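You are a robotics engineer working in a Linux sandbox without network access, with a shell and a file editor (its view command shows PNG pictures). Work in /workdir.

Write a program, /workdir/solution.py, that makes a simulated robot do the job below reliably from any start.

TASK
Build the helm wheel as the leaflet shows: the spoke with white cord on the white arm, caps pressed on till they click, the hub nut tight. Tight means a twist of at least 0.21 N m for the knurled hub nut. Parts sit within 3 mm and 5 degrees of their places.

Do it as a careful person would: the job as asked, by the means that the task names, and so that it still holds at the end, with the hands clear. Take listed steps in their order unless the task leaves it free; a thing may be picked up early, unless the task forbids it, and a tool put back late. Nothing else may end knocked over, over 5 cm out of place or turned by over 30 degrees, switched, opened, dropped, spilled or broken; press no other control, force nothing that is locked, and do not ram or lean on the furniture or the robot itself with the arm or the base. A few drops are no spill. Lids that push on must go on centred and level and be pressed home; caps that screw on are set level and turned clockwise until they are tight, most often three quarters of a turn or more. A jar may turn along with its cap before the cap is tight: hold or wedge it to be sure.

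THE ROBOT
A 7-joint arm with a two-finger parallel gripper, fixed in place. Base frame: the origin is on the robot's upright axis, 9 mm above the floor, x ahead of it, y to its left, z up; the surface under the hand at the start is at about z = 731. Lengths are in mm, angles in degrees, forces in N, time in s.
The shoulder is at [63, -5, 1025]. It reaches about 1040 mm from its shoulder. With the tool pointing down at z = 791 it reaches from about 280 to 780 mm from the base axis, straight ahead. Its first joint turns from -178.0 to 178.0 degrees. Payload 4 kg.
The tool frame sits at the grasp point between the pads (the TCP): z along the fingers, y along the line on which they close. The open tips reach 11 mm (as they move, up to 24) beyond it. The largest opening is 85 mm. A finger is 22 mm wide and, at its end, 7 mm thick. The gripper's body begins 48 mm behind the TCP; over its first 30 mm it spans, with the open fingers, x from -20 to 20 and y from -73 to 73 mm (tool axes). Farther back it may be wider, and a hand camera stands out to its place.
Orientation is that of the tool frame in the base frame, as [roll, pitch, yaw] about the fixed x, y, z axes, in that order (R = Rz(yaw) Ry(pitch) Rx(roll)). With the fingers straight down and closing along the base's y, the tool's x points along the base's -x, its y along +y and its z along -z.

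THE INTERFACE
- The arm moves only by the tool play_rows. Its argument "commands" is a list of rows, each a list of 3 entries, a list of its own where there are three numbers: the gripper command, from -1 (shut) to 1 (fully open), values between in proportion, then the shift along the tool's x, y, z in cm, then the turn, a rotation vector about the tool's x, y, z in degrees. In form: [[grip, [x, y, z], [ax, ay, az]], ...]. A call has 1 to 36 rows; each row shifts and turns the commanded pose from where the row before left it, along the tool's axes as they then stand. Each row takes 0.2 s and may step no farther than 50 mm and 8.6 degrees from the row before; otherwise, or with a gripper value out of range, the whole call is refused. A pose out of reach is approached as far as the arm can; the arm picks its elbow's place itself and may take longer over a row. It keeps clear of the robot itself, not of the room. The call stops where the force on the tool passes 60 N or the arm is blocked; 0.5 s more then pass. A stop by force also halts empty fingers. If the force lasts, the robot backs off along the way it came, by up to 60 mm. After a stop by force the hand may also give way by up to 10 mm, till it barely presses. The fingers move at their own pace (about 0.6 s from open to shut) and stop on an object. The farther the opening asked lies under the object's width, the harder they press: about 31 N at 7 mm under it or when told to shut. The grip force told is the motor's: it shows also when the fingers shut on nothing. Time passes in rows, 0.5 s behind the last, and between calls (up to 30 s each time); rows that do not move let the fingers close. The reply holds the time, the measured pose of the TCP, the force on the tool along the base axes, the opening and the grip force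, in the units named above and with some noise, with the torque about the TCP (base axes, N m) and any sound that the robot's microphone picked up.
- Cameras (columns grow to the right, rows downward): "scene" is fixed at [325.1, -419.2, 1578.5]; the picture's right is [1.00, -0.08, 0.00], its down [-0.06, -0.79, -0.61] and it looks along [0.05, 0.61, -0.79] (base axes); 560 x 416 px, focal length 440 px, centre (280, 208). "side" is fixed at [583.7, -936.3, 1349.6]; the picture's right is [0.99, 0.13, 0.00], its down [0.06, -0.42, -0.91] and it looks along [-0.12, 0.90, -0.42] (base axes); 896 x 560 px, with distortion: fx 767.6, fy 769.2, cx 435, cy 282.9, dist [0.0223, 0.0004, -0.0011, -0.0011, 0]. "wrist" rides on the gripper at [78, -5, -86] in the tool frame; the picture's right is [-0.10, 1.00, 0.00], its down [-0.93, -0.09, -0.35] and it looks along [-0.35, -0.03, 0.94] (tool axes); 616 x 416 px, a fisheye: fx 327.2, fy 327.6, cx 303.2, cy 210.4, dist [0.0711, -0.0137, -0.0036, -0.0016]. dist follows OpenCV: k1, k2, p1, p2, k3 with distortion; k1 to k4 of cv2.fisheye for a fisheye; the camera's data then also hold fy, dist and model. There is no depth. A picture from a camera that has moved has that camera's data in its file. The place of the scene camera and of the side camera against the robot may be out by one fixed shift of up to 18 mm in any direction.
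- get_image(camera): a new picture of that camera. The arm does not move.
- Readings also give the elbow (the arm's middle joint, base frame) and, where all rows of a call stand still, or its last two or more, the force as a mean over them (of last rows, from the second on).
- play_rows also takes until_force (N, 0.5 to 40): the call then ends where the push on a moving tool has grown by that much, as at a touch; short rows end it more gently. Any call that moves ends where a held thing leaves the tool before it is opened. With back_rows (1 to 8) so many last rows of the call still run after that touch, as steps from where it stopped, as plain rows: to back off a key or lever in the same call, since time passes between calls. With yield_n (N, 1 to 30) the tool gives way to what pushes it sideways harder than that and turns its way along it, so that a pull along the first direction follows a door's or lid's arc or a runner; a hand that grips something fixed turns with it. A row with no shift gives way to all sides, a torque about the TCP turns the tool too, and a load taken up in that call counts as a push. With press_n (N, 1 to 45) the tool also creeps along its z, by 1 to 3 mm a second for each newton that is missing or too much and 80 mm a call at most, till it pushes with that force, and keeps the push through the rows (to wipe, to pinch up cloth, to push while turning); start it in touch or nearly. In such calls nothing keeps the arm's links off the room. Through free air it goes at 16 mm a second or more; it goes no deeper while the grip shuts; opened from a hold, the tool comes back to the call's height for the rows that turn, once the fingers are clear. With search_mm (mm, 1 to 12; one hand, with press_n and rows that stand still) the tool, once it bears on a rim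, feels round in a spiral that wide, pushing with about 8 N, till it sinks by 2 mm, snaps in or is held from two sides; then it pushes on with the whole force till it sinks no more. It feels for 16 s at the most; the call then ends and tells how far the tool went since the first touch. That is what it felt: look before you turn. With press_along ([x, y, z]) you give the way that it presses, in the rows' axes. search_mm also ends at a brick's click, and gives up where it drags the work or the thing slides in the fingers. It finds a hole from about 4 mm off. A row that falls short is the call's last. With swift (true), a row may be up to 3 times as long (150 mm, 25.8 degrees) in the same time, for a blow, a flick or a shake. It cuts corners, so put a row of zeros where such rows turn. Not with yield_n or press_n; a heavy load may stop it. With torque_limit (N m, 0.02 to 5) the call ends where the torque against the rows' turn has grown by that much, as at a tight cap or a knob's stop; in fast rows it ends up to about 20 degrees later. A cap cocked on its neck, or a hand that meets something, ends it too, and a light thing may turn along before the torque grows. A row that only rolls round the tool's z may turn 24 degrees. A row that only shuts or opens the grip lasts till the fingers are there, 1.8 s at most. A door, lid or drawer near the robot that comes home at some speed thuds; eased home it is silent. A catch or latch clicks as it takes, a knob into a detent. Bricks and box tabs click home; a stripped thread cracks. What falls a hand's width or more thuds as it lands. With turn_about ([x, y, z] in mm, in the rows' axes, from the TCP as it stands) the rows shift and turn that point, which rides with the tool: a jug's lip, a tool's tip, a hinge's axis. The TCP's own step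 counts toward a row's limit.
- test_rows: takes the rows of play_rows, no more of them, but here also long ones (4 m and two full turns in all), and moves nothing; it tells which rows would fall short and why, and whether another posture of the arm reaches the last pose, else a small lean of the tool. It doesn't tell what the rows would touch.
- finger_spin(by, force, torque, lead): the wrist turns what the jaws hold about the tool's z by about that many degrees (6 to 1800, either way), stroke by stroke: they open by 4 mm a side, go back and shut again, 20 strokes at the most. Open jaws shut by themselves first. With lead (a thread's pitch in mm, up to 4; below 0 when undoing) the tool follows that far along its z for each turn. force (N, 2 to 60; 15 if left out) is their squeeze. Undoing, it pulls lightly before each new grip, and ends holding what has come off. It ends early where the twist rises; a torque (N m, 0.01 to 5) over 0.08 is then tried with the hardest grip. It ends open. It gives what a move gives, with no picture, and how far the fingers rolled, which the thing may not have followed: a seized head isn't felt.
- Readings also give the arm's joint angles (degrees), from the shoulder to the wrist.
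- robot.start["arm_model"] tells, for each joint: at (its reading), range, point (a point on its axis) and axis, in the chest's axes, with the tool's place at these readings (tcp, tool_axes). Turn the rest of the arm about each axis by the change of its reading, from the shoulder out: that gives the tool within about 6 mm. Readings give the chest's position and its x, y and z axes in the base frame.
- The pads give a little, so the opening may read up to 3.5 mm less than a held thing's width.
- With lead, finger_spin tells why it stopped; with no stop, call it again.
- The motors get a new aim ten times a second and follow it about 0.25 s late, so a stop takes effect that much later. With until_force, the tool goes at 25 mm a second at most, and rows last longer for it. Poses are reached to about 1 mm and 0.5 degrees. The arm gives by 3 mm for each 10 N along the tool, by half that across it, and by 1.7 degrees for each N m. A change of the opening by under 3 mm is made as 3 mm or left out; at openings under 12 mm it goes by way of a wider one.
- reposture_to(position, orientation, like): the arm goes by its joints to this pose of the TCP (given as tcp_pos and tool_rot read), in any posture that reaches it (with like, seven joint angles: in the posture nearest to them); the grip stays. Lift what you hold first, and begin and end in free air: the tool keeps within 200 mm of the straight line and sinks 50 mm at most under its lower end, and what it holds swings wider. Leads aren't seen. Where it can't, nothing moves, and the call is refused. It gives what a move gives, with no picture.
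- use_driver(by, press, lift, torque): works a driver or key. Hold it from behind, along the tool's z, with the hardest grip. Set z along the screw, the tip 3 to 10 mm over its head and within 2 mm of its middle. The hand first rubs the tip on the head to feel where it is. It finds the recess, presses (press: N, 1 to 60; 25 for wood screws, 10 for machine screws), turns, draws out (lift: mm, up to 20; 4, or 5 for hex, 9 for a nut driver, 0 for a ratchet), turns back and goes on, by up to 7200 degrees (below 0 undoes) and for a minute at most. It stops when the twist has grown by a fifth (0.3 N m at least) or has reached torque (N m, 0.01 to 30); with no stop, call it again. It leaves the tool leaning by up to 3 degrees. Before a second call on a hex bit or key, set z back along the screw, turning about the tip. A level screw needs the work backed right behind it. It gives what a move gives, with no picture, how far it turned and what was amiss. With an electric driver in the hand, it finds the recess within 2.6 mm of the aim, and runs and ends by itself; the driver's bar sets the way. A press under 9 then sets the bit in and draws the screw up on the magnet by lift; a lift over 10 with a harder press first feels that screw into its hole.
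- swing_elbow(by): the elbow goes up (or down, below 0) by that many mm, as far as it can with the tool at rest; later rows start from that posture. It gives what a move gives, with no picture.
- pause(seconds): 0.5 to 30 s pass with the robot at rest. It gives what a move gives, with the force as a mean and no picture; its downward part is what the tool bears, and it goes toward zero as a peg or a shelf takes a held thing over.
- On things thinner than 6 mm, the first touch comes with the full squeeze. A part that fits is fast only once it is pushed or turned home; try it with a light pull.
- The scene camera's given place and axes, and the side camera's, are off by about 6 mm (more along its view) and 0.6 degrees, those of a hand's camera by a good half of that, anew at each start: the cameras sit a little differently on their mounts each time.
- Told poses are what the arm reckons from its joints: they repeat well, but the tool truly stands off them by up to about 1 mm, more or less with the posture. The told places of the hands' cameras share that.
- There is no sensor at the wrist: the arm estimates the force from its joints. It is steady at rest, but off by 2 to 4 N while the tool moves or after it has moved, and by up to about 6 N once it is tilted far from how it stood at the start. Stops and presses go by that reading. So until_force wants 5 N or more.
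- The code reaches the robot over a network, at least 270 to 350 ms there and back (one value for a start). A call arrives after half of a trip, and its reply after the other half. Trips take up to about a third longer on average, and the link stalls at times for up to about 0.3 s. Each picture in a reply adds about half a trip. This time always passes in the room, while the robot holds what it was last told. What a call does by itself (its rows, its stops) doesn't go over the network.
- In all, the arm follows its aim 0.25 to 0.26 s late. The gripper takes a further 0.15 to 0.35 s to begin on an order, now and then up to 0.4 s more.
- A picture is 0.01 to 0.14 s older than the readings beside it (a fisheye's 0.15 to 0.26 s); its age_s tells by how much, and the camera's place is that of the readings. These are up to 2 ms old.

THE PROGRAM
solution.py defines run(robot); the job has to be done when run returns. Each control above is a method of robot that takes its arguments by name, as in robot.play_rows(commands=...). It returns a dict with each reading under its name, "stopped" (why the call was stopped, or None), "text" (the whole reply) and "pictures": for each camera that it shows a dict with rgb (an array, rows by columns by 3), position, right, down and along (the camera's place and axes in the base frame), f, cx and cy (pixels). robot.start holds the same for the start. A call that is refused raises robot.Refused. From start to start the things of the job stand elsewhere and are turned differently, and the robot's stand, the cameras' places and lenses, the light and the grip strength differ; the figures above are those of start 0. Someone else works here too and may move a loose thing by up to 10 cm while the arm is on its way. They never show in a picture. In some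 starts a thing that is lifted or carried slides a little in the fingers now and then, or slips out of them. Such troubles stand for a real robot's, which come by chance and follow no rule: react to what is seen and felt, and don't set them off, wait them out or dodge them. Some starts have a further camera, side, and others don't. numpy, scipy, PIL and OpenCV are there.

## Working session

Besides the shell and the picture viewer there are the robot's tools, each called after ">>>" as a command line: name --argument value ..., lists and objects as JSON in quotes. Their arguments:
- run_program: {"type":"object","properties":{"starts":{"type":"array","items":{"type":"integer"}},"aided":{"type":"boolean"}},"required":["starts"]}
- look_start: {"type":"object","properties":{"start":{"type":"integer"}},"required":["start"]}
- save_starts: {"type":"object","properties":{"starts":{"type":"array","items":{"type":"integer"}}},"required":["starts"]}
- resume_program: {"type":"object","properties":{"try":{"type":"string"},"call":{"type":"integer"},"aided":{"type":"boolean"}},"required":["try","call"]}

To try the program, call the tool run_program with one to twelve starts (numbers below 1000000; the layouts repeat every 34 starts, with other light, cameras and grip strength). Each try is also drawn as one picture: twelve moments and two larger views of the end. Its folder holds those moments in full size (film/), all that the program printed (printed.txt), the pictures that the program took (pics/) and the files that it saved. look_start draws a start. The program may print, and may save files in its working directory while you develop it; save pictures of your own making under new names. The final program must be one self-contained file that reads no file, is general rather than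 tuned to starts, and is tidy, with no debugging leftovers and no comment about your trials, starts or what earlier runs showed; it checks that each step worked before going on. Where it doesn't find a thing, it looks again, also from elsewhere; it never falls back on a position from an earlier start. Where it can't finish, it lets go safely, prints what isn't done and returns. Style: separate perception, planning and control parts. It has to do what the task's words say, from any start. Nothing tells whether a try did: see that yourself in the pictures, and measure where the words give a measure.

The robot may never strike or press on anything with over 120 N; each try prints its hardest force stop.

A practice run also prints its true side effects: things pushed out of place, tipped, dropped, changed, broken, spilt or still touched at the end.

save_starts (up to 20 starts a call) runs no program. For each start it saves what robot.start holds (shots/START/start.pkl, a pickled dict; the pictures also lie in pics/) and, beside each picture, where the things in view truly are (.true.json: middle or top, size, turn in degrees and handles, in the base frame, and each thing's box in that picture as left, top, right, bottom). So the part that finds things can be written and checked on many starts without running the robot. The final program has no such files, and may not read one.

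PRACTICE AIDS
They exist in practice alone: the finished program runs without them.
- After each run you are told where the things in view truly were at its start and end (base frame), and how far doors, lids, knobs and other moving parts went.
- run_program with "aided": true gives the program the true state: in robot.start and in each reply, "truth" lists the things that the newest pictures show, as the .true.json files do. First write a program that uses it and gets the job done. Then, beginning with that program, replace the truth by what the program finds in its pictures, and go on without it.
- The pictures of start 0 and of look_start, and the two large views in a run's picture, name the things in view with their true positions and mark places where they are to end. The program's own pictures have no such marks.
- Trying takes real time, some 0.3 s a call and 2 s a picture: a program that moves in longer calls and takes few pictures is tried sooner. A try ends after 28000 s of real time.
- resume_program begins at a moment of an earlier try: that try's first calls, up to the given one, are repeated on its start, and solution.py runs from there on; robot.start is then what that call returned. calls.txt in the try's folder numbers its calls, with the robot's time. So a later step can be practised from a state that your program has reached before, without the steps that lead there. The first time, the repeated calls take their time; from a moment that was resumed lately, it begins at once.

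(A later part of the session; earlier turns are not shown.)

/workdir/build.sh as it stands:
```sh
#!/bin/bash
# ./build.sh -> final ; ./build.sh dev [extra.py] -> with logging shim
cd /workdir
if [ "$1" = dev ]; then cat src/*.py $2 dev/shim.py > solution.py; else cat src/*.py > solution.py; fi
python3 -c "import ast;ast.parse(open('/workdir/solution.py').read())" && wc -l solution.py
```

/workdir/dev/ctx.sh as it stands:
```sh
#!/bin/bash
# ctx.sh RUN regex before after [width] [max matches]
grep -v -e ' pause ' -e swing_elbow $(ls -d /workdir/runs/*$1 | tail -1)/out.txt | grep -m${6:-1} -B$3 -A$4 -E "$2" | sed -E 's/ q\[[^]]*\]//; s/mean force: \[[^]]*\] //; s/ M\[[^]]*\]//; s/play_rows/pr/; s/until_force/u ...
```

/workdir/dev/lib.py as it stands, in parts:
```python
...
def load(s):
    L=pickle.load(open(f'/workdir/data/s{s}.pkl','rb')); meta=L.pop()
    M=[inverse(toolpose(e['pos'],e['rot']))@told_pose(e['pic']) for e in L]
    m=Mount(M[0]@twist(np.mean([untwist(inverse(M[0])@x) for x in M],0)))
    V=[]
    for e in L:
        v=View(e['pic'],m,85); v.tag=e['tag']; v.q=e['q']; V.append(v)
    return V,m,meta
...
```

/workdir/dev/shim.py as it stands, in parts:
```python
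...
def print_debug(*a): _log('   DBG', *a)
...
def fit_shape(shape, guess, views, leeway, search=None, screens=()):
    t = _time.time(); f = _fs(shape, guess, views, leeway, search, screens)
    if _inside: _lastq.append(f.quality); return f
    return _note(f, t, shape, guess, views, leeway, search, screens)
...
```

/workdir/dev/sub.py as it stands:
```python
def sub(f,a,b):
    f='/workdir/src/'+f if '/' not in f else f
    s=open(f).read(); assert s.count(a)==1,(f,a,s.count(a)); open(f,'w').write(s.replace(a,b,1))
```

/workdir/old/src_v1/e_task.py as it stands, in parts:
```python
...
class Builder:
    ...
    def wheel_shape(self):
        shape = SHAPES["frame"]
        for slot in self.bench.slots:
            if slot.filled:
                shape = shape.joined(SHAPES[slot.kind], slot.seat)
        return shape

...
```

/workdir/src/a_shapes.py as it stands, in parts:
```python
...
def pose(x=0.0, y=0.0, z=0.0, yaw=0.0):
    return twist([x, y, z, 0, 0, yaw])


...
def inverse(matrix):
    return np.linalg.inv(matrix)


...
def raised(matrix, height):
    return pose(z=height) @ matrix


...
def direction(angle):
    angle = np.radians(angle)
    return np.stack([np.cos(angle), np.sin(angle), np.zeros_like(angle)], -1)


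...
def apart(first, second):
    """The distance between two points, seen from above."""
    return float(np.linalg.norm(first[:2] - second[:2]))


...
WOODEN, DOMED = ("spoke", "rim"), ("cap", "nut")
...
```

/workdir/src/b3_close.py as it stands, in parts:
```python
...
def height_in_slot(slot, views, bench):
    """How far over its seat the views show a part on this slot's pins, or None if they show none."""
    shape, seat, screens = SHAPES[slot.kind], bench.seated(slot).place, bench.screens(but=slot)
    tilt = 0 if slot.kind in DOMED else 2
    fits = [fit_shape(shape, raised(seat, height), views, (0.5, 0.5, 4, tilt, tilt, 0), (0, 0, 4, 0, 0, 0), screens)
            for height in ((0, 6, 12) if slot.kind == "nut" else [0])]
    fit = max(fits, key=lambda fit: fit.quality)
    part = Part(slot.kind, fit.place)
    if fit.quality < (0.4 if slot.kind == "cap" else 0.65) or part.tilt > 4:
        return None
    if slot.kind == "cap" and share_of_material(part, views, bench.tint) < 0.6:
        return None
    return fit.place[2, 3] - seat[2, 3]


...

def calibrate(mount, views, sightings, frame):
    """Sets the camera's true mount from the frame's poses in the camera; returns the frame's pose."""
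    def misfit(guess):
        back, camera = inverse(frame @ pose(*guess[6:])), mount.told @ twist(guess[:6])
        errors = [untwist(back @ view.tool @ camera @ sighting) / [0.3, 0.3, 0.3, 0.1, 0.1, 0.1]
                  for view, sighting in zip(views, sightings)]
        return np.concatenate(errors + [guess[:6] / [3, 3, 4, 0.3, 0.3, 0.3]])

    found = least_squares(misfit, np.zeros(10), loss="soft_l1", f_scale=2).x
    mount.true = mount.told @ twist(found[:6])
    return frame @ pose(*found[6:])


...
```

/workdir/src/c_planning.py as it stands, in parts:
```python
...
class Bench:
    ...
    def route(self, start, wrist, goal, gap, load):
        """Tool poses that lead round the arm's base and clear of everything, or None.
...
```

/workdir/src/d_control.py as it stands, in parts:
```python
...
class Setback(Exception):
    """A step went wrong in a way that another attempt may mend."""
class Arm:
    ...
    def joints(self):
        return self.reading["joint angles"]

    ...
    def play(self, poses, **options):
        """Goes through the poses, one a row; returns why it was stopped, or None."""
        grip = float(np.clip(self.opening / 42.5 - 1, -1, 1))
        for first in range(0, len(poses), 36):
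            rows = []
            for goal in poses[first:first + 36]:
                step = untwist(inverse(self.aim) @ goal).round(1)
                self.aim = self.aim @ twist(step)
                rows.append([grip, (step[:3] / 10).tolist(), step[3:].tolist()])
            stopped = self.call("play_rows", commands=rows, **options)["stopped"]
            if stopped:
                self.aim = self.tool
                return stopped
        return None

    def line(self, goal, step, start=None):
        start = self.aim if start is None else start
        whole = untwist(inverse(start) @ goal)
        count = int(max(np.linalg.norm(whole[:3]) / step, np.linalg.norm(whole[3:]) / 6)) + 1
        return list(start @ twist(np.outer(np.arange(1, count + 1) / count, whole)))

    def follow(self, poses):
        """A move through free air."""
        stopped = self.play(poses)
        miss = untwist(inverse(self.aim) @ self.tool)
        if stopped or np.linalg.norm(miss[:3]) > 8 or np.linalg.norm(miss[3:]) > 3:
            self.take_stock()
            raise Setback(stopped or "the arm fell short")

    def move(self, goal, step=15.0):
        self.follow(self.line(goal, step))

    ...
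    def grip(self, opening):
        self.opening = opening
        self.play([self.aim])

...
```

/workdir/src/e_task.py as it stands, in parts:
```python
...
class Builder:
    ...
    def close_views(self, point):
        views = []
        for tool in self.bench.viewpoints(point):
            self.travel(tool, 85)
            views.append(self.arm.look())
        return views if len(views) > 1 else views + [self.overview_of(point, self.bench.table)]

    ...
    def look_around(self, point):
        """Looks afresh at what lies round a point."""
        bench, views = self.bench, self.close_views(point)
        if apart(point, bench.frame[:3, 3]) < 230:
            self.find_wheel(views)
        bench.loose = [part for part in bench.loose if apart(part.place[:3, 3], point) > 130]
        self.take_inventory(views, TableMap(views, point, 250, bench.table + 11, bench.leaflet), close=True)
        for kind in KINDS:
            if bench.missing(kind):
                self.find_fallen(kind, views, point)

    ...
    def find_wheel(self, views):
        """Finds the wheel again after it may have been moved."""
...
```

View /workdir/tmp/a.png

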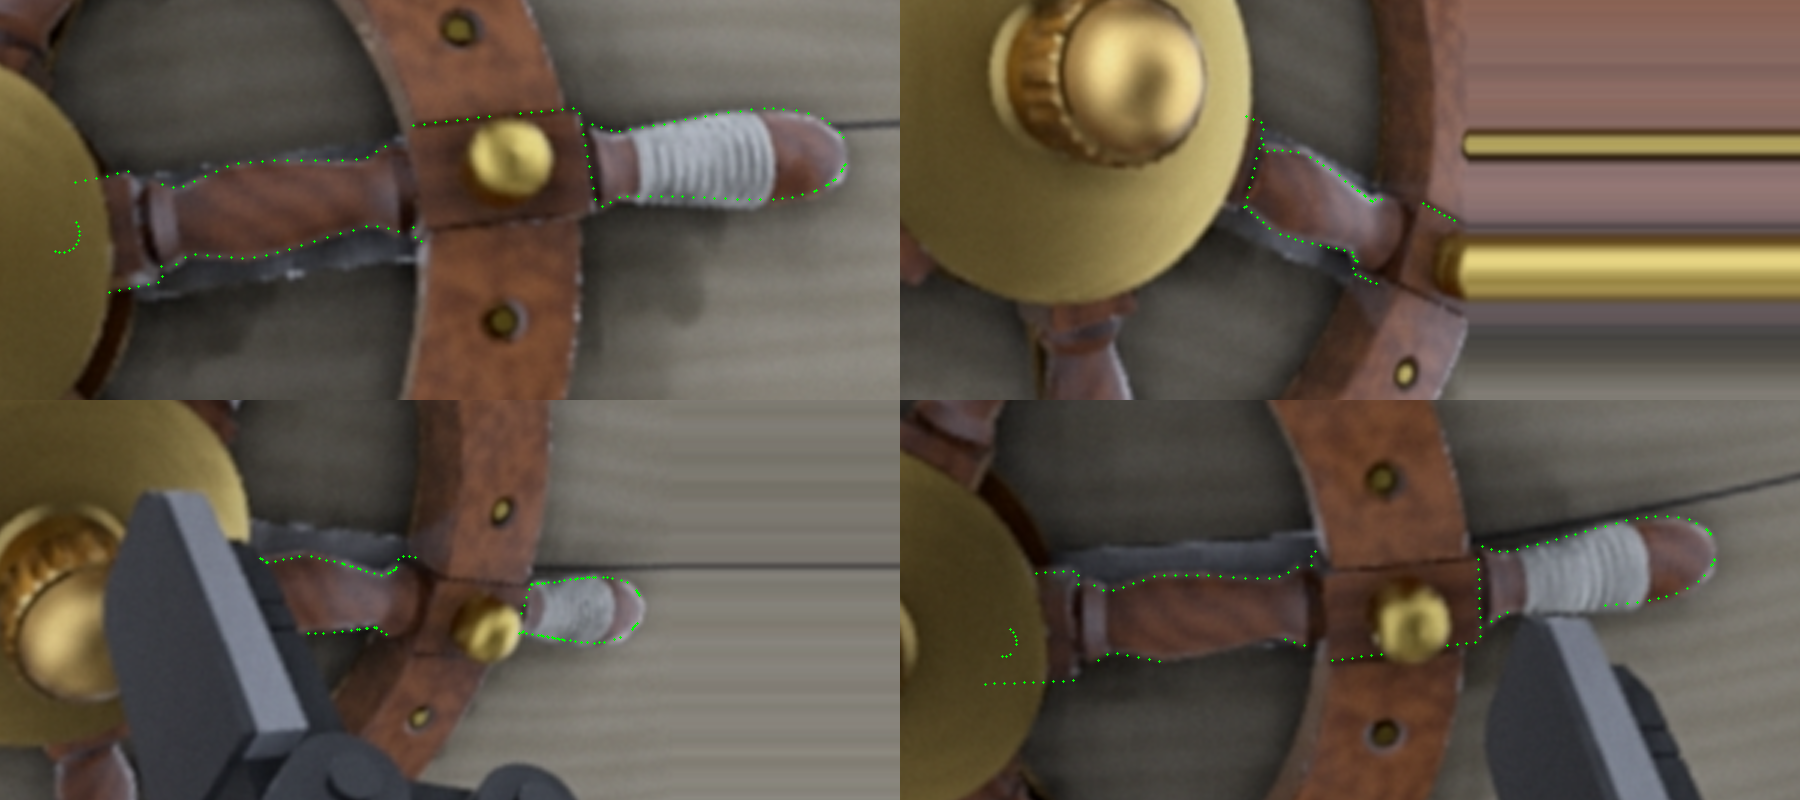

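```bash
cd /workdir && cat > tmp/e.py <<'E'
exec(open('dev/sub.py').read())
f='b3_close.py'
sub(f,'''    tilt = 0 if slot.kind in DOMED else 2
    fits = [fit_shape(shape, raised(seat, height), views, (0.5, 0.5, 4, tilt, tilt, 0), (0, 0, 4, 0, 0, 0), screens)''','''    tilt, turn = 2 * (slot.kind not in DOMED), 0.7 * (slot.kind in WOODEN)
    fits = [fit_shape(shape, raised(seat, height), views, (0.5, 0.5, 4, tilt, tilt, turn), (0, 0, 4, 0, 0, 0), screens)''')
sub(f,'''(0.4 if slot.kind == "cap" else 0.65) or''','''{"cap": 0.4, "spoke": 0.55}.get(slot.kind, 0.65) or''')
sub(f,'''def calibrate(mount''','''def wheel_has_moved(views, bench):
    """Whether the views take in the wheel's place and do not show it there."""
    fit = fit_shape(bench.wheel_shape(), bench.frame, views, (2, 2, 1, 0, 0, 1))
    return fit.count > 150 and fit.quality < 0.5


def calibrate(mount''')
f='e_task.py'
sub(f,'''            self.find_wheel(views)
        bench.loose = [part''','''            self.find_wheel(views)
        elif wheel_has_moved(views, bench):
            self.find_wheel(self.close_views(bench.frame[:3, 3]))
        bench.loose = [part''')
E
python3 tmp/e.py; dev/ctx.sh 013_start15 'held thing left' 0 0 330 4 | grep '^#'; cat > dev/x_drop.py <<'E'


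# ---- practice only: let parts fall near the end of their way ----
_rng = None; _plan = {}; _seen = {}
_seat0 = Builder.seat
def _seat(self, slot, seat):
    global _rng
    arm, bench, kind = self.arm, self.bench, slot.kind
    if _rng is None:
        _rng = np.random.default_rng(int(abs(bench.frame[0, 3]) * 1000) % 100000)
        _plan.update(spoke=[_rng.integers(1, 7)], rim=[_rng.integers(1, 7)], cap=[_rng.integers(1, 7)], plate=[1], nut=[1])
    _seen[kind] = _seen.get(kind, 0) + 1
    if _seen[kind] not in _plan[kind]:
        return _seat0(self, slot, seat)
    goal = raised(bench.frame @ seat @ inverse(self.load.place), slot.rise + 10)
    tools = bench.route(arm.aim, arm.joints[6], goal, arm.gap, self.load)
    left = _rng.uniform(*dict(spoke=(3, 50), rim=(3, 35), cap=(2, 14), plate=(10, 150), nut=(10, 140))[kind])
    fine = [p for a, b in zip([arm.aim] + tools, tools) for p in arm.line(b, 2, a)]
    stop = [t for t in fine if apart(t[:3, 3], goal[:3, 3]) > left][-1]
    if kind == 'cap' and _rng.random() < .5:
        stop = pose(*left * direction(np.array(_rng.uniform(0, 360)))) @ goal
    arm.follow([t for t in tools if apart(t[:3, 3], goal[:3, 3]) > left + 15])
    arm.move(stop)
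    print_debug('DROP', kind, 'left %.0f' % left, 'r %.0f' % apart(stop[:3, 3], bench.frame[:3, 3]))
    arm.grip(arm.gap + 14); arm.move(raised(arm.aim, 25)); arm.grip(0)
    raise Setback('test drop ' + kind)
Builder.seat = _seat
E
./build.sh dev dev/x_drop.py
```

```text
#161 pr n=36 g=0 d=[-83.0 -101.9 -10.0] | t376.8 [326.2 537.8 817.5] [-180.0 -0.1 23.7] F[1.1 1.4 1.4] gap0.0 gf24.7 stopped in row 33: the held thing left the tool
2199 solution.py
```

>>> run_program --starts '[18,20,23,24,25,26,27,28,29,30]' --aided true

```text
start 18: the program ran to its end; ended at 2166 s after 902 calls; force stops 0; side effects: none; picture: runs/014_start18/film.png
truly, at the start (base frame, mm): wheel frame middle [474.0, 81.0, 763.0], turned 103.0 degrees; king spoke middle [414.0, 497.0, 746.0], turned -86.0 degrees; spoke middle [284.0, 424.0, 746.0], turned 85.0 degrees; spoke middle [327.0, 421.0, 746.0], turned -99.0 degrees; spoke middle [382.0, 408.0, 746.0], turned -86.0 degrees; spoke middle [423.0, -242.0, 746.0], turned -102.0 degrees; spoke middle [648.0, -225.0, 746.0], turned -180.0 degrees; rim piece middle [473.0, -384.0, 746.0], turned 106.0 degrees; rim piece middle [304.0, -248.0, 746.0], turned 100.0 degrees; rim piece middle [490.0, 385.0, 746.0], turned 125.0 degrees; rim piece middle [553.0, -375.0, 746.0], turned 95.0 degrees; rim piece middle [611.0, 454.0, 746.0], turned -80.0 degrees; rim piece middle [691.0, -369.0, 746.0], turned -75.0 degrees; hub plate middle [356.0, -446.0, 744.0], turned -180.0 degrees; pin cap middle [273.0, -43.0, 743.0], turned 30.0 degrees; pin cap middle [387.0, -167.0, 743.0], turned 33.0 degrees
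truly, at the end (base frame, mm): wheel frame middle [474.0, 81.0, 763.0], turned 103.0 degrees; king spoke middle [448.0, 190.0, 750.0], turned 103.0 degrees; spoke middle [580.0, 49.0, 750.0], turned -17.0 degrees; spoke middle [499.0, -27.0, 750.0], turned -77.0 degrees; spoke middle [367.0, 114.0, 750.0], turned 163.0 degrees; spoke middle [555.0, 157.0, 750.0], turned 43.0 degrees; spoke middle [392.0, 5.0, 750.0], turned -137.0 degrees; rim piece middle [439.0, -30.0, 750.0], turned 163.0 degrees; rim piece middle [553.0, -4.0, 750.0], turned -137.0 degrees; rim piece middle [394.0, 166.0, 750.0], turned 43.0 degrees; rim piece middle [360.0, 55.0, 750.0], turned -77.0 degrees; rim piece middle [507.0, 193.0, 750.0], turned -17.0 degrees; rim piece middle [587.0, 108.0, 750.0], turned -77.0 degrees; hub plate middle [474.0, 81.0, 768.0], turned -71.0 degrees; pin cap middle [562.0, 164.0, 767.0], turned -62.0 degrees; pin cap middle [385.0, -1.0, 767.0], turned 76.0 degrees
setback: 19: the held thing left the tool; the c
setback: test drop spoke
setback: the fingers met something
setback: the fingers met something
setback: 11: the held thing left the tool; the c
setback: test drop rim
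setback: test drop cap
setback: test drop plate
setback: test drop nut
setback: 18: the held thing left the tool; the c
the wheel is built

start 20: the program ran to its end; ended at 2012 s after 840 calls; force stops 0; side effects: none; picture: runs/014_start20/film.png
truly, at the start (base frame, mm): wheel frame middle [358.0, 383.0, 772.0], turned -28.0 degrees; king spoke middle [781.0, 121.0, 755.0], turned -70.0 degrees; spoke middle [134.0, 359.0, 755.0], turned -33.0 degrees; spoke middle [240.0, 492.0, 755.0], turned -142.0 degrees; spoke middle [-4.0, 527.0, 755.0], turned 140.0 degrees; spoke middle [87.0, 630.0, 755.0], turned 131.0 degrees; spoke middle [526.0, 118.0, 755.0], turned 112.0 degrees; rim piece middle [484.0, 66.0, 755.0], turned -55.0 degrees; rim piece middle [296.0, 649.0, 755.0], turned 127.0 degrees; rim piece middle [337.0, 705.0, 755.0], turned 136.0 degrees; rim piece middle [795.0, 353.0, 755.0], turned -75.0 degrees; rim piece middle [629.0, 181.0, 755.0], turned -178.0 degrees; rim piece middle [601.0, 318.0, 755.0], turned -135.0 degrees; hub plate middle [589.0, -17.0, 753.0], turned -83.0 degrees; pin cap middle [728.0, 272.0, 752.0], turned -125.0 degrees; pin cap middle [542.0, 222.0, 752.0], turned -84.0 degrees
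truly, at the end (base frame, mm): wheel frame middle [358.0, 383.0, 772.0], turned -28.0 degrees; king spoke middle [456.0, 331.0, 759.0], turned -28.0 degrees; spoke middle [353.0, 494.0, 759.0], turned 93.0 degrees; spoke middle [452.0, 443.0, 759.0], turned 33.0 degrees; spoke middle [362.0, 272.0, 759.0], turned -88.0 degrees; spoke middle [259.0, 435.0, 759.0], turned 152.0 degrees; spoke middle [264.0, 324.0, 759.0], turned -148.0 degrees; rim piece middle [241.0, 378.0, 759.0], turned 92.0 degrees; rim piece middle [295.0, 481.0, 759.0], turned 32.0 degrees; rim piece middle [303.0, 280.0, 759.0], turned 152.0 degrees; rim piece middle [411.0, 486.0, 759.0], turned -27.0 degrees; rim piece middle [473.0, 388.0, 759.0], turned -88.0 degrees; rim piece middle [420.0, 285.0, 759.0], turned -148.0 degrees; hub plate middle [358.0, 383.0, 777.0], turned 21.0 degrees; pin cap middle [250.0, 439.0, 777.0], turned -138.0 degrees; pin cap middle [353.0, 504.0, 777.0], turned -171.0 degrees
setback: test drop spoke
setback: test drop rim
setback: test drop cap
setback: test drop plate
setback: test drop nut
the wheel is built

start 23: the program ran to its end; ended at 2783 s after 1228 calls; force stops 0; side effects: none; picture: runs/014_start23/film.png
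truly, at the start (base frame, mm): wheel frame middle [356.0, 351.0, 762.0], turned -101.0 degrees; king spoke middle [19.0, 589.0, 745.0], turned -49.0 degrees; spoke middle [-32.0, 545.0, 745.0], turned -61.0 degrees; spoke middle [94.0, 678.0, 745.0], turned 131.0 degrees; spoke middle [36.0, 635.0, 745.0], turned -49.0 degrees; spoke middle [109.0, 452.0, 745.0], turned -140.0 degrees; spoke middle [153.0, 777.0, 745.0], turned -16.0 degrees; rim piece middle [422.0, 51.0, 745.0], turned -57.0 degrees; rim piece middle [471.0, 105.0, 745.0], turned -31.0 degrees; rim piece middle [520.0, 150.0, 745.0], turned -36.0 degrees; rim piece middle [548.0, 217.0, 745.0], turned -53.0 degrees; rim piece middle [611.0, 270.0, 745.0], turned -52.0 degrees; rim piece middle [667.0, 351.0, 745.0], turned -178.0 degrees; hub plate middle [785.0, 184.0, 743.0], turned 51.0 degrees; pin cap middle [541.0, -49.0, 742.0], turned -161.0 degrees; pin cap middle [572.0, 57.0, 742.0], turned 131.0 degrees
truly, at the end (base frame, mm): 
setback: test drop spoke
setback: the fingers missed the spoke
setback: the fingers missed the spoke
setback: the fingers missed the spoke
setback: the fingers missed the spoke
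setback: test drop rim
setback: test drop cap
setback: test drop plate
setback: test drop nut
setback: the fingers met something
setback: the fingers met something
setback: the fingers met something
not done: hub nut

start 24: the program ran to its end; ended at 2005 s after 831 calls; force stops 0; side effects: none; picture: runs/014_start24/film.png
truly, at the start (base frame, mm): wheel frame middle [231.0, 397.0, 775.0], turned -157.0 degrees; king spoke middle [71.0, 705.0, 758.0], turned -52.0 degrees; spoke middle [-56.0, 604.0, 758.0], turned -29.0 degrees; spoke middle [577.0, 392.0, 758.0], turned -33.0 degrees; spoke middle [447.0, 540.0, 758.0], turned -62.0 degrees; spoke middle [109.0, 738.0, 758.0], turned -49.0 degrees; spoke middle [147.0, 772.0, 758.0], turned -43.0 degrees; rim piece middle [396.0, 161.0, 758.0], turned 39.0 degrees; rim piece middle [431.0, 290.0, 758.0], turned -145.0 degrees; rim piece middle [479.0, 120.0, 758.0], turned -146.0 degrees; rim piece middle [508.0, 237.0, 758.0], turned -61.0 degrees; rim piece middle [273.0, 757.0, 758.0], turned -23.0 degrees; rim piece middle [14.0, 657.0, 758.0], turned -57.0 degrees; hub plate middle [651.0, 117.0, 756.0], turned 118.0 degrees; pin cap middle [528.0, 287.0, 755.0], turned -53.0 degrees; pin cap middle [526.0, 28.0, 755.0], turned 117.0 degrees
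truly, at the end (base frame, mm): wheel frame middle [232.0, 395.0, 775.0], turned -158.0 degrees; king spoke middle [129.0, 353.0, 762.0], turned -158.0 degrees; spoke middle [144.0, 463.0, 762.0], turned 143.0 degrees; spoke middle [216.0, 284.0, 762.0], turned -98.0 degrees; spoke middle [335.0, 436.0, 762.0], turned 22.0 degrees; spoke middle [247.0, 504.0, 762.0], turned 82.0 degrees; spoke middle [319.0, 326.0, 762.0], turned -38.0 degrees; rim piece middle [160.0, 302.0, 762.0], turned 142.0 degrees; rim piece middle [347.0, 379.0, 762.0], turned -98.0 degrees; rim piece middle [275.0, 287.0, 762.0], turned -158.0 degrees; rim piece middle [188.0, 503.0, 762.0], turned 22.0 degrees; rim piece middle [303.0, 486.0, 762.0], turned -38.0 degrees; rim piece middle [116.0, 410.0, 762.0], turned 82.0 degrees; hub plate middle [231.0, 395.0, 780.0], turned 151.0 degrees; pin cap middle [327.0, 320.0, 779.0], turned 30.0 degrees; pin cap middle [344.0, 440.0, 779.0], turned -72.0 degrees
setback: test drop spoke
setback: the spoke does not lie as it did
setback: test drop rim
setback: test drop cap
setback: test drop plate
setback: test drop nut
the wheel is built

start 25: the program ran to its end; ended at 2027 s after 856 calls; force stops 0; side effects: none; picture: runs/014_start25/film.png
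truly, at the start (base frame, mm): wheel frame middle [407.0, 320.0, 757.0], turned -51.0 degrees; king spoke middle [109.0, 549.0, 740.0], turned -46.0 degrees; spoke middle [59.0, 492.0, 740.0], turned -58.0 degrees; spoke middle [736.0, 324.0, 740.0], turned 113.0 degrees; spoke middle [189.0, 558.0, 740.0], turned -36.0 degrees; spoke middle [695.0, -76.0, 740.0], turned 169.0 degrees; spoke middle [363.0, 510.0, 740.0], turned 29.0 degrees; rim piece middle [551.0, -19.0, 740.0], turned 109.0 degrees; rim piece middle [588.0, 54.0, 740.0], turned -37.0 degrees; rim piece middle [790.0, 57.0, 740.0], turned -41.0 degrees; rim piece middle [654.0, 157.0, 740.0], turned -41.0 degrees; rim piece middle [422.0, 705.0, 740.0], turned -104.0 degrees; rim piece middle [243.0, 590.0, 740.0], turned 146.0 degrees; hub plate middle [835.0, 125.0, 738.0], turned 138.0 degrees; pin cap middle [428.0, 76.0, 737.0], turned 135.0 degrees; pin cap middle [748.0, 35.0, 737.0], turned -132.0 degrees
truly, at the end (base frame, mm): wheel frame middle [406.0, 323.0, 757.0], turned -50.0 degrees; king spoke middle [477.0, 237.0, 744.0], turned -50.0 degrees; spoke middle [296.0, 304.0, 744.0], turned -170.0 degrees; spoke middle [445.0, 426.0, 744.0], turned 70.0 degrees; spoke middle [335.0, 408.0, 744.0], turned 130.0 degrees; spoke middle [368.0, 218.0, 744.0], turned -110.0 degrees; spoke middle [516.0, 341.0, 744.0], turned 10.0 degrees; rim piece middle [425.0, 208.0, 744.0], turned -171.0 degrees; rim piece middle [317.0, 248.0, 744.0], turned 130.0 degrees; rim piece middle [386.0, 438.0, 744.0], turned 10.0 degrees; rim piece middle [516.0, 282.0, 744.0], turned -110.0 degrees; rim piece middle [496.0, 397.0, 744.0], turned -50.0 degrees; rim piece middle [297.0, 362.0, 744.0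], turned 70.0 degrees; hub plate middle [406.0, 323.0, 762.0], turned 174.0 degrees; pin cap middle [448.0, 436.0, 761.0], turned -144.0 degrees; pin cap middle [526.0, 343.0, 761.0], turned 28.0 degrees
setback: test drop spoke
setback: test drop rim
setback: test drop cap
setback: the cap 3 is not seen in its place
setback: test drop plate
setback: test drop nut
the wheel is built

start 26: the program ran to its end; ended at 2202 s after 937 calls; force stops 0; side effects: none; picture: runs/014_start26/film.png
truly, at the start (base frame, mm): wheel frame middle [347.0, 427.0, 772.0], turned 54.0 degrees; king spoke middle [531.0, 152.0, 755.0], turned -51.0 degrees; spoke middle [728.0, 299.0, 755.0], turned -91.0 degrees; spoke middle [57.0, 520.0, 755.0], turned -43.0 degrees; spoke middle [224.0, 827.0, 755.0], turned -38.0 degrees; spoke middle [128.0, 657.0, 755.0], turned -26.0 degrees; spoke middle [170.0, 734.0, 755.0], turned -65.0 degrees; rim piece middle [418.0, 61.0, 755.0], turned -36.0 degrees; rim piece middle [504.0, 65.0, 755.0], turned -39.0 degrees; rim piece middle [86.0, 567.0, 755.0], turned 146.0 degrees; rim piece middle [733.0, 97.0, 755.0], turned -150.0 degrees; rim piece middle [569.0, 218.0, 755.0], turned 125.0 degrees; rim piece middle [9.0, 460.0, 755.0], turned -61.0 degrees; hub plate middle [665.0, -41.0, 753.0], turned 76.0 degrees; pin cap middle [298.0, 180.0, 752.0], turned -123.0 degrees; pin cap middle [479.0, -19.0, 752.0], turned 71.0 degrees
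truly, at the end (base frame, mm): wheel frame middle [341.0, 437.0, 772.0], turned 54.0 degrees; king spoke middle [408.0, 526.0, 759.0], turned 54.0 degrees; spoke middle [452.0, 424.0, 759.0], turned -7.0 degrees; spoke middle [275.0, 347.0, 759.0], turned -126.0 degrees; spoke middle [297.0, 539.0, 759.0], turned 113.0 degrees; spoke middle [231.0, 449.0, 759.0], turned 174.0 degrees; spoke middle [386.0, 335.0, 759.0], turned -67.0 degrees; rim piece middle [354.0, 553.0, 759.0], turned -6.0 degrees; rim piece middle [235.0, 390.0, 759.0], turned 113.0 degrees; rim piece middle [248.0, 506.0, 759.0], turned 54.0 degrees; rim piece middle [435.0, 368.0, 759.0], turned -127.0 degrees; rim piece middle [448.0, 484.0, 759.0], turned -66.0 degrees; rim piece middle [328.0, 322.0, 759.0], turned 174.0 degrees; hub plate middle [342.0, 437.0, 777.0], turned 132.0 degrees; pin cap middle [270.0, 339.0, 776.0], turned -99.0 degrees; pin cap middle [413.0, 534.0, 776.0], turned 97.0 degrees
setback: test drop spoke
setback: 7: the held thing left the tool; the co
setback: test drop rim
setback: 3: the held thing left the tool; the co
setback: test drop cap
setback: test drop plate
setback: test drop nut
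the wheel is built

start 27: the program ran to its end; ended at 2051 s after 861 calls; force stops 0; side effects: none; picture: runs/014_start27/film.png
truly, at the start (base frame, mm): wheel frame middle [444.0, -92.0, 768.0], turned -106.0 degrees; king spoke middle [737.0, -455.0, 751.0], turned 17.0 degrees; spoke middle [297.0, 40.0, 751.0], turned -95.0 degrees; spoke middle [471.0, 169.0, 751.0], turned 157.0 degrees; spoke middle [524.0, 70.0, 751.0], turned 172.0 degrees; spoke middle [551.0, 286.0, 751.0], turned 78.0 degrees; spoke middle [609.0, 183.0, 751.0], turned -112.0 degrees; rim piece middle [214.0, -426.0, 751.0], turned 80.0 degrees; rim piece middle [292.0, -407.0, 751.0], turned -107.0 degrees; rim piece middle [356.0, -275.0, 751.0], turned -1.0 degrees; rim piece middle [501.0, -441.0, 751.0], turned -104.0 degrees; rim piece middle [474.0, -323.0, 751.0], turned 11.0 degrees; rim piece middle [337.0, 299.0, 751.0], turned -78.0 degrees; hub plate middle [363.0, -628.0, 749.0], turned -129.0 degrees; pin cap middle [651.0, -530.0, 748.0], turned 46.0 degrees; pin cap middle [381.0, -391.0, 748.0], turned -79.0 degrees
truly, at the end (base frame, mm): wheel frame middle [444.0, -92.0, 768.0], turned -106.0 degrees; king spoke middle [412.0, -199.0, 755.0], turned -107.0 degrees; spoke middle [367.0, -12.0, 755.0], turned 134.0 degrees; spoke middle [336.0, -119.0, 755.0], turned -166.0 degrees; spoke middle [552.0, -66.0, 755.0], turned 14.0 degrees; spoke middle [475.0, 14.0, 755.0], turned 74.0 degrees; spoke middle [521.0, -173.0, 755.0], turned -46.0 degrees; rim piece middle [359.0, -172.0, 755.0], turned 134.0 degrees; rim piece middle [556.0, -125.0, 755.0], turned -106.0 degrees; rim piece middle [332.0, -60.0, 755.0], turned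 73.0 degrees; rim piece middle [471.0, -206.0, 755.0], turned -166.0 degrees; rim piece middle [528.0, -12.0, 755.0], turned -46.0 degrees; rim piece middle [416.0, 21.0, 755.0], turned 13.0 degrees; hub plate middle [444.0, -93.0, 773.0], turned -70.0 degrees; pin cap middle [478.0, 24.0, 772.0], turned 14.0 degrees; pin cap middle [360.0, -5.0, 772.0], turned -50.0 degrees
setback: test drop spoke
setback: test drop rim
setback: 30: the held thing left the tool; the c
setback: test drop plate
setback: test drop nut
the wheel is built

start 28: the program ran to its end; ended at 1071 s after 549 calls; force stops 0; side effects: none; picture: runs/014_start28/film.png
truly, at the start (base frame, mm): wheel frame middle [404.0, 363.0, 770.0], turned -169.0 degrees; king spoke middle [538.0, 89.0, 753.0], turned 127.0 degrees; spoke middle [25.0, 568.0, 753.0], turned -62.0 degrees; spoke middle [103.0, 564.0, 753.0], turned -64.0 degrees; spoke middle [161.0, 597.0, 753.0], turned -67.0 degrees; spoke middle [374.0, 734.0, 753.0], turned 115.0 degrees; spoke middle [282.0, 533.0, 753.0], turned 39.0 degrees; rim piece middle [479.0, 52.0, 753.0], turned -47.0 degrees; rim piece middle [210.0, 657.0, 753.0], turned 108.0 degrees; rim piece middle [574.0, 141.0, 753.0], turned -59.0 degrees; rim piece middle [617.0, 194.0, 753.0], turned -56.0 degrees; rim piece middle [694.0, 204.0, 753.0], turned -47.0 degrees; rim piece middle [785.0, 330.0, 753.0], turned 169.0 degrees; hub plate middle [763.0, 112.0, 751.0], turned -45.0 degrees; pin cap middle [675.0, 30.0, 750.0], turned 101.0 degrees; pin cap middle [522.0, -29.0, 750.0], turned 124.0 degrees
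truly, at the end (base frame, mm): wheel frame middle [404.0, 363.0, 770.0], turned -169.0 degrees; king spoke middle [295.0, 342.0, 757.0], turned -169.0 degrees; spoke middle [477.0, 279.0, 757.0], turned -49.0 degrees; spoke middle [513.0, 385.0, 757.0], turned 11.0 degrees; spoke middle [368.0, 258.0, 757.0], turned -109.0 degrees; spoke middle [372.0, 656.0, 753.0], turned -85.0 degrees; spoke middle [440.0, 469.0, 757.0], turned 71.0 degrees; rim piece middle [479.0, 52.0, 753.0], turned -47.0 degrees; rim piece middle [210.0, 657.0, 753.0], turned 108.0 degrees; rim piece middle [574.0, 141.0, 753.0], turned -59.0 degrees; rim piece middle [617.0, 194.0, 753.0], turned -56.0 degrees; rim piece middle [694.0, 204.0, 753.0], turned -47.0 degrees; rim piece middle [785.0, 330.0, 753.0], turned 169.0 degrees; hub plate middle [763.0, 112.0, 751.0], turned -45.0 degrees; pin cap middle [675.0, 30.0, 750.0], turned 101.0 degrees; pin cap middle [522.0, -29.0, 750.0], turned 124.0 degrees
setback: test drop spoke
setback: the arm fell short
setback: the arm fell short
setback: the arm fell short
setback: the arm fell short
setback: the arm fell short
setback: the arm fell short
setback: the arm fell short
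setback: the arm fell short
setback: the arm fell short
setback: the arm fell short
setback: the arm fell short
setback: the arm fell short
setback: the arm fell short
setback: the arm fell short
setback: the arm fell short
setback: the arm fell short
setback: the arm fell short
setback: the arm fell short
setback: the arm fell short
setback: the arm fell short
setback: the arm fell short
setback: the arm fell short
setback: the arm fell short
setback: the arm fell short
setback: the arm fell short
setback: the arm fell short
setback: the arm fell short
setback: the arm fell short
setback: the arm fell short
setback: the arm fell short
setback: the arm fell short
setback: the arm fell short
setback: the arm fell short
setback: the arm fell short
setback: the arm fell short
setback: the arm fell short
setback: the arm fell short
setback: the arm fell short
setback: the arm fell short
setback: the arm fell short
setback: the arm fell short
setback: the arm fell short
setback: the arm fell short
setback: the arm fell short
setback: the arm fell short
setback: the arm fell short
setback: the arm fell short
setback: the arm fell short
setback: the arm fell short
setback: the arm fell short
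setback: the arm fell short
setback: the arm fell short
setback: the arm fell short
setback: the arm fell short
setback: the arm fell short
setback: the arm fell short
setback: the arm fell short
setback: the arm fell short
setback: the arm fell short
setback: the arm fell short
setback: the arm fell short
setback: the arm fell short
setback: the arm fell short
setback: the arm fell short
setback: the arm fell short
setback: the arm fell short
setback: the arm fell short
not done: spoke 5, rim piece 1, rim piece 2, rim

start 29: the program ran to its end; ended at 2270 s after 1001 calls; force stops 0; side effects: none; picture: runs/014_start29/film.png
truly, at the start (base frame, mm): wheel frame middle [404.0, 16.0, 771.0], turned 81.0 degrees; king spoke middle [625.0, 414.0, 754.0], turned -110.0 degrees; spoke middle [804.0, -201.0, 754.0], turned -25.0 degrees; spoke middle [277.0, 310.0, 754.0], turned -94.0 degrees; spoke middle [647.0, -178.0, 754.0], turned 95.0 degrees; spoke middle [520.0, -283.0, 754.0], turned -63.0 degrees; spoke middle [552.0, 263.0, 754.0], turned 171.0 degrees; rim piece middle [366.0, -276.0, 754.0], turned -70.0 degrees; rim piece middle [425.0, 429.0, 754.0], turned 117.0 degrees; rim piece middle [376.0, -493.0, 754.0], turned -89.0 degrees; rim piece middle [510.0, 416.0, 754.0], turned 100.0 degrees; rim piece middle [649.0, 34.0, 754.0], turned 103.0 degrees; rim piece middle [303.0, 456.0, 754.0], turned 105.0 degrees; hub plate middle [709.0, -356.0, 752.0], turned -64.0 degrees; pin cap middle [610.0, -455.0, 751.0], turned -59.0 degrees; pin cap middle [438.0, -340.0, 751.0], turned 118.0 degrees
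truly, at the end (base frame, mm): wheel frame middle [442.0, 28.0, 771.0], turned 79.0 degrees; king spoke middle [463.0, 137.0, 758.0], turned 79.0 degrees; spoke middle [547.0, 64.0, 758.0], turned 19.0 degrees; spoke middle [337.0, -8.0, 758.0], turned -161.0 degrees; spoke middle [421.0, -81.0, 758.0], turned -101.0 degrees; spoke middle [526.0, -45.0, 758.0], turned -41.0 degrees; spoke middle [358.0, 101.0, 758.0], turned 139.0 degrees; rim piece middle [327.0, 50.0, 758.0], turned 79.0 degrees; rim piece middle [365.0, -60.0, 758.0], turned 139.0 degrees; rim piece middle [557.0, 6.0, 758.0], turned -101.0 degrees; rim piece middle [519.0, 116.0, 758.0], turned -41.0 degrees; rim piece middle [479.0, -82.0, 758.0], turned -161.0 degrees; rim piece middle [404.0, 138.0, 758.0], turned 19.0 degrees; hub plate middle [443.0, 28.0, 776.0], turned 17.0 degrees; pin cap middle [556.0, 67.0, 775.0], turned -147.0 degrees; pin cap middle [533.0, -52.0, 775.0], turned -88.0 degrees
setback: test drop spoke
setback: test drop rim
setback: test drop cap
setback: test drop plate
setback: test drop nut
not done: hub nut

start 30: the program ran to its end; ended at 1950 s after 814 calls; force stops 0; side effects: none; picture: runs/014_start30/film.png
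truly, at the start (base frame, mm): wheel frame middle [485.0, 171.0, 758.0], turned 132.0 degrees; king spoke middle [366.0, 514.0, 741.0], turned -78.0 degrees; spoke middle [562.0, 473.0, 741.0], turned -94.0 degrees; spoke middle [678.0, 435.0, 741.0], turned -89.0 degrees; spoke middle [504.0, 474.0, 741.0], turned -92.0 degrees; spoke middle [649.0, -395.0, 741.0], turned 168.0 degrees; spoke middle [631.0, 482.0, 741.0], turned -86.0 degrees; rim piece middle [420.0, -133.0, 741.0], turned -104.0 degrees; rim piece middle [445.0, 526.0, 741.0], turned -70.0 degrees; rim piece middle [534.0, -159.0, 741.0], turned -31.0 degrees; rim piece middle [646.0, -103.0, 741.0], turned 109.0 degrees; rim piece middle [764.0, -209.0, 741.0], turned 72.0 degrees; rim piece middle [732.0, 7.0, 741.0], turned 131.0 degrees; hub plate middle [829.0, -346.0, 739.0], turned -145.0 degrees; pin cap middle [541.0, -35.0, 738.0], turned -97.0 degrees; pin cap middle [421.0, -36.0, 738.0], turned 46.0 degrees
truly, at the end (base frame, mm): wheel frame middle [490.0, 179.0, 758.0], turned 132.0 degrees; king spoke middle [416.0, 262.0, 745.0], turned 132.0 degrees; spoke middle [564.0, 96.0, 745.0], turned -48.0 degrees; spoke middle [600.0, 201.0, 745.0], turned 11.0 degrees; spoke middle [526.0, 284.0, 745.0], turned 72.0 degrees; spoke middle [455.0, 73.0, 745.0], turned -108.0 degrees; spoke middle [381.0, 157.0, 745.0], turned -168.0 degrees; rim piece middle [380.0, 215.0, 745.0], turned 71.0 degrees; rim piece middle [466.0, 293.0, 745.0], turned 11.0 degrees; rim piece middle [403.0, 101.0, 745.0], turned 131.0 degrees; rim piece middle [577.0, 256.0, 745.0], turned 132.0 degrees; rim piece middle [601.0, 142.0, 745.0], turned -108.0 degrees; rim piece middle [513.0, 64.0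, 745.0], turned -169.0 degrees; hub plate middle [491.0, 179.0, 763.0], turned -127.0 degrees; pin cap middle [452.0, 64.0, 763.0], turned -56.0 degrees; pin cap middle [570.0, 88.0, 763.0], turned 72.0 degrees
setback: test drop spoke
setback: test drop rim
setback: test drop cap
setback: test drop plate
setback: test drop nut
the wheel is built
```

```bash
cd /workdir; sed -i 's/^def print(\*a): .*/_np = []\ndef print(*a):\n    _log("PRINT", *a); _np.append(a)\n    if len(_np) < 14 or not a[0].startswith("setback"): _bi.print(*[str(x).replace("stopped in row ","").replace("setback: ","")[:36] for x in a])/' dev/shim.py; grep -v -e ' pause ' runs/014_start28/out.txt | grep -m1 -B14 -A16 'fell short' | sed -E 's/mean force: \[[^]]*\] //; s/ M\[[^]]*\]//; s/ F\[[^]]*\]//; s/play_rows/pr/; s/\| STOP.*/STOP/; s/out of reach approached as far as the arm can/OOR/; s/\(1 is at the shoulder[^)]*\)//g' | cut -c1-380
```

```text
   loose 15 plate@763,112/0 s0.97 rim@698,207/-48 s0.92 rim@483,56/-47 s0.92 rim@784,326/169 s0.94 rim@205,655/108 s0.90 rim@621,197/-56 s0.87 rim@578,144/-59 s0.89 nut@612,-6/-0 s0.84 cap@730,35/-0 s0.96 cap@647,56/-0 s0.97 cap@744,-4/0 s0.94 cap@676,31/-0 s0.96 cap@523,-28/0 s0.94 cap@623,-46/0 s0.99 spoke!91@331,484/140 s0.86
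== pick grasp(spoke!91@331,484/140 s0.86 -> None cost=17 open=28 polar=[544.  61. 783.  79.   0.  -1.]) (600s)
#200 pr n=27 g=28 d=[12.2 -55.8 41.3] | t501.6 [323.7 475.2 827.6] [179.3 0.0 140.4] gap28.8 gf0.0 q[60.8 43.7 -0.2 83.9 0.3 51.7 79.3] 
#202 PIC 43
   fit spoke pic 43 q 0.88 n 186 [-0.15  0.   -0.24 -0.   -0.06 -0.  ] 0.0s
#203 pr n=2 g=28 d=[-0.2 0.3 17.0] | t505.0 [323.8 475.4 810.9] [179.3 -0.1 140.3] gap28.8 gf0.1 q[60.7 45.2 -0.3 84.6 0.4 49.6 79.2] 
#204 pr until_force=8.0 n=6 g=28 d=[0.0 0.0 28.0] | t507.1 [324.2 476.1 784.0] [179.3 -0.1 140.3] gap28.8 gf0.1 q[60.5 47.7 -0.6 85.4 0.6 46.2 79.0] 
#205 pr n=1 g=0 d=[0.0 0.0 0.0] | t508.7 [324.8 476.2 782.8] [178.9 0.1 140.2] gap20.0 gf41.7 q[60.8 47.7 -0.4 85.7 0.8 45.6 78.6] 
#206 pr n=3 g=0 d=[0.0 0.5 -30.0] | t510.2 [324.9 475.3 813.0] [178.9 0.2 140.3] gap20.0 gf42.1 q[60.5 44.8 -0.7 84.9 1.1 49.3 78.5] 
   -> fetch True
== set_down (633s)
#207 pr n=36 g=0 d=[99.1 -55.4 2.4] | t521.3 [279.8 555.7 827.5] [-152.1 -0.2 26.4] gap20.0 gf41.7 q[61.7 44.1 8.9 92.2 -50.2 40.5 8.6] 
#208 pr n=36 g=0 d=[19.3 -56.8 63.5] | t531.3 [333.4 636.8 827.4] [-130.1 0.0 -87.8] gap20.0 gf41.9 q[108.4 72.1 54.1 64.5 -1.0 49.2 -175.1] OOR: row 30 (row 30: the arm would meet the robot's body; short by 1.0 mm and 3.0 degrees) 
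#209 pr n=1 g=0 d=[0.0 0.0 0.0] | t532.4 [333.6 636.9 827.5] [-130.2 0.0 -87.8] gap20.0 gf41.2 q[108.4 72.1 54.1 64.5 -1.0 49.2 -175.0] 
== SETBACK in set_down the arm fell short
== SETBACK in advance the arm fell short
PRINT setback: the arm fell short
== back_off (674s)
#212 pr n=2 g=0 d=[0.0 -15.3 -22.9] | t536.4 [327.3 636.4 849.2] [-130.2 0.0 -87.8] gap20.0 gf41.5 q[108.8 69.6 53.2 64.6 1.1 50.8 -175.1] OOR: row 2 (row 2: the arm would meet the robot's body; short by 5.0 mm and 0.0 degrees) 
== set_down (677s)
#213 pr n=6 g=0 d=[-10.2 40.1 32.7] | t538.8 [327.6 637.5 846.5] [-129.7 0.1 -87.2] gap20.0 gf41.6 q[109.1 70.1 53.5 65.1 1.3 49.8 -175.4] OOR: row 1 (row 1: the arm would meet the robot's body; short by 15.0 mm and 3.0 degrees) 
== SETBACK in set_down the arm fell short
== SETBACK in advance the arm fell short
PRINT setback: the arm fell short
== back_off (685s)
#216 pr n=2 g=0 d=[0.0 -15.4 -22.8] | t542.9 [319.5 637.8 873.1] [-129.8 0.1 -87.2] gap20.0 gf41.7 q[109.5 67.2 52.5 64.7 3.5 52.2 -175.4] 
== set_down (689s)
#217 pr n=9 g=0 d=[-8.9 52.0 48.6] | t545.4 [320.0 637.7 870.3] [-129.7 0.1 -87.3] gap20.0 gf41.5 q[109.5 67.5 52.5 64.7 3.5 52.0 -175.5] OOR: row 1 (row 1: the arm would meet the robot's body; short by 9.0 mm and 1.0 degrees) 
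== SETBACK in set_down the arm fell short
== SETBACK in advance the arm fell short
PRINT setback: the arm fell short
```

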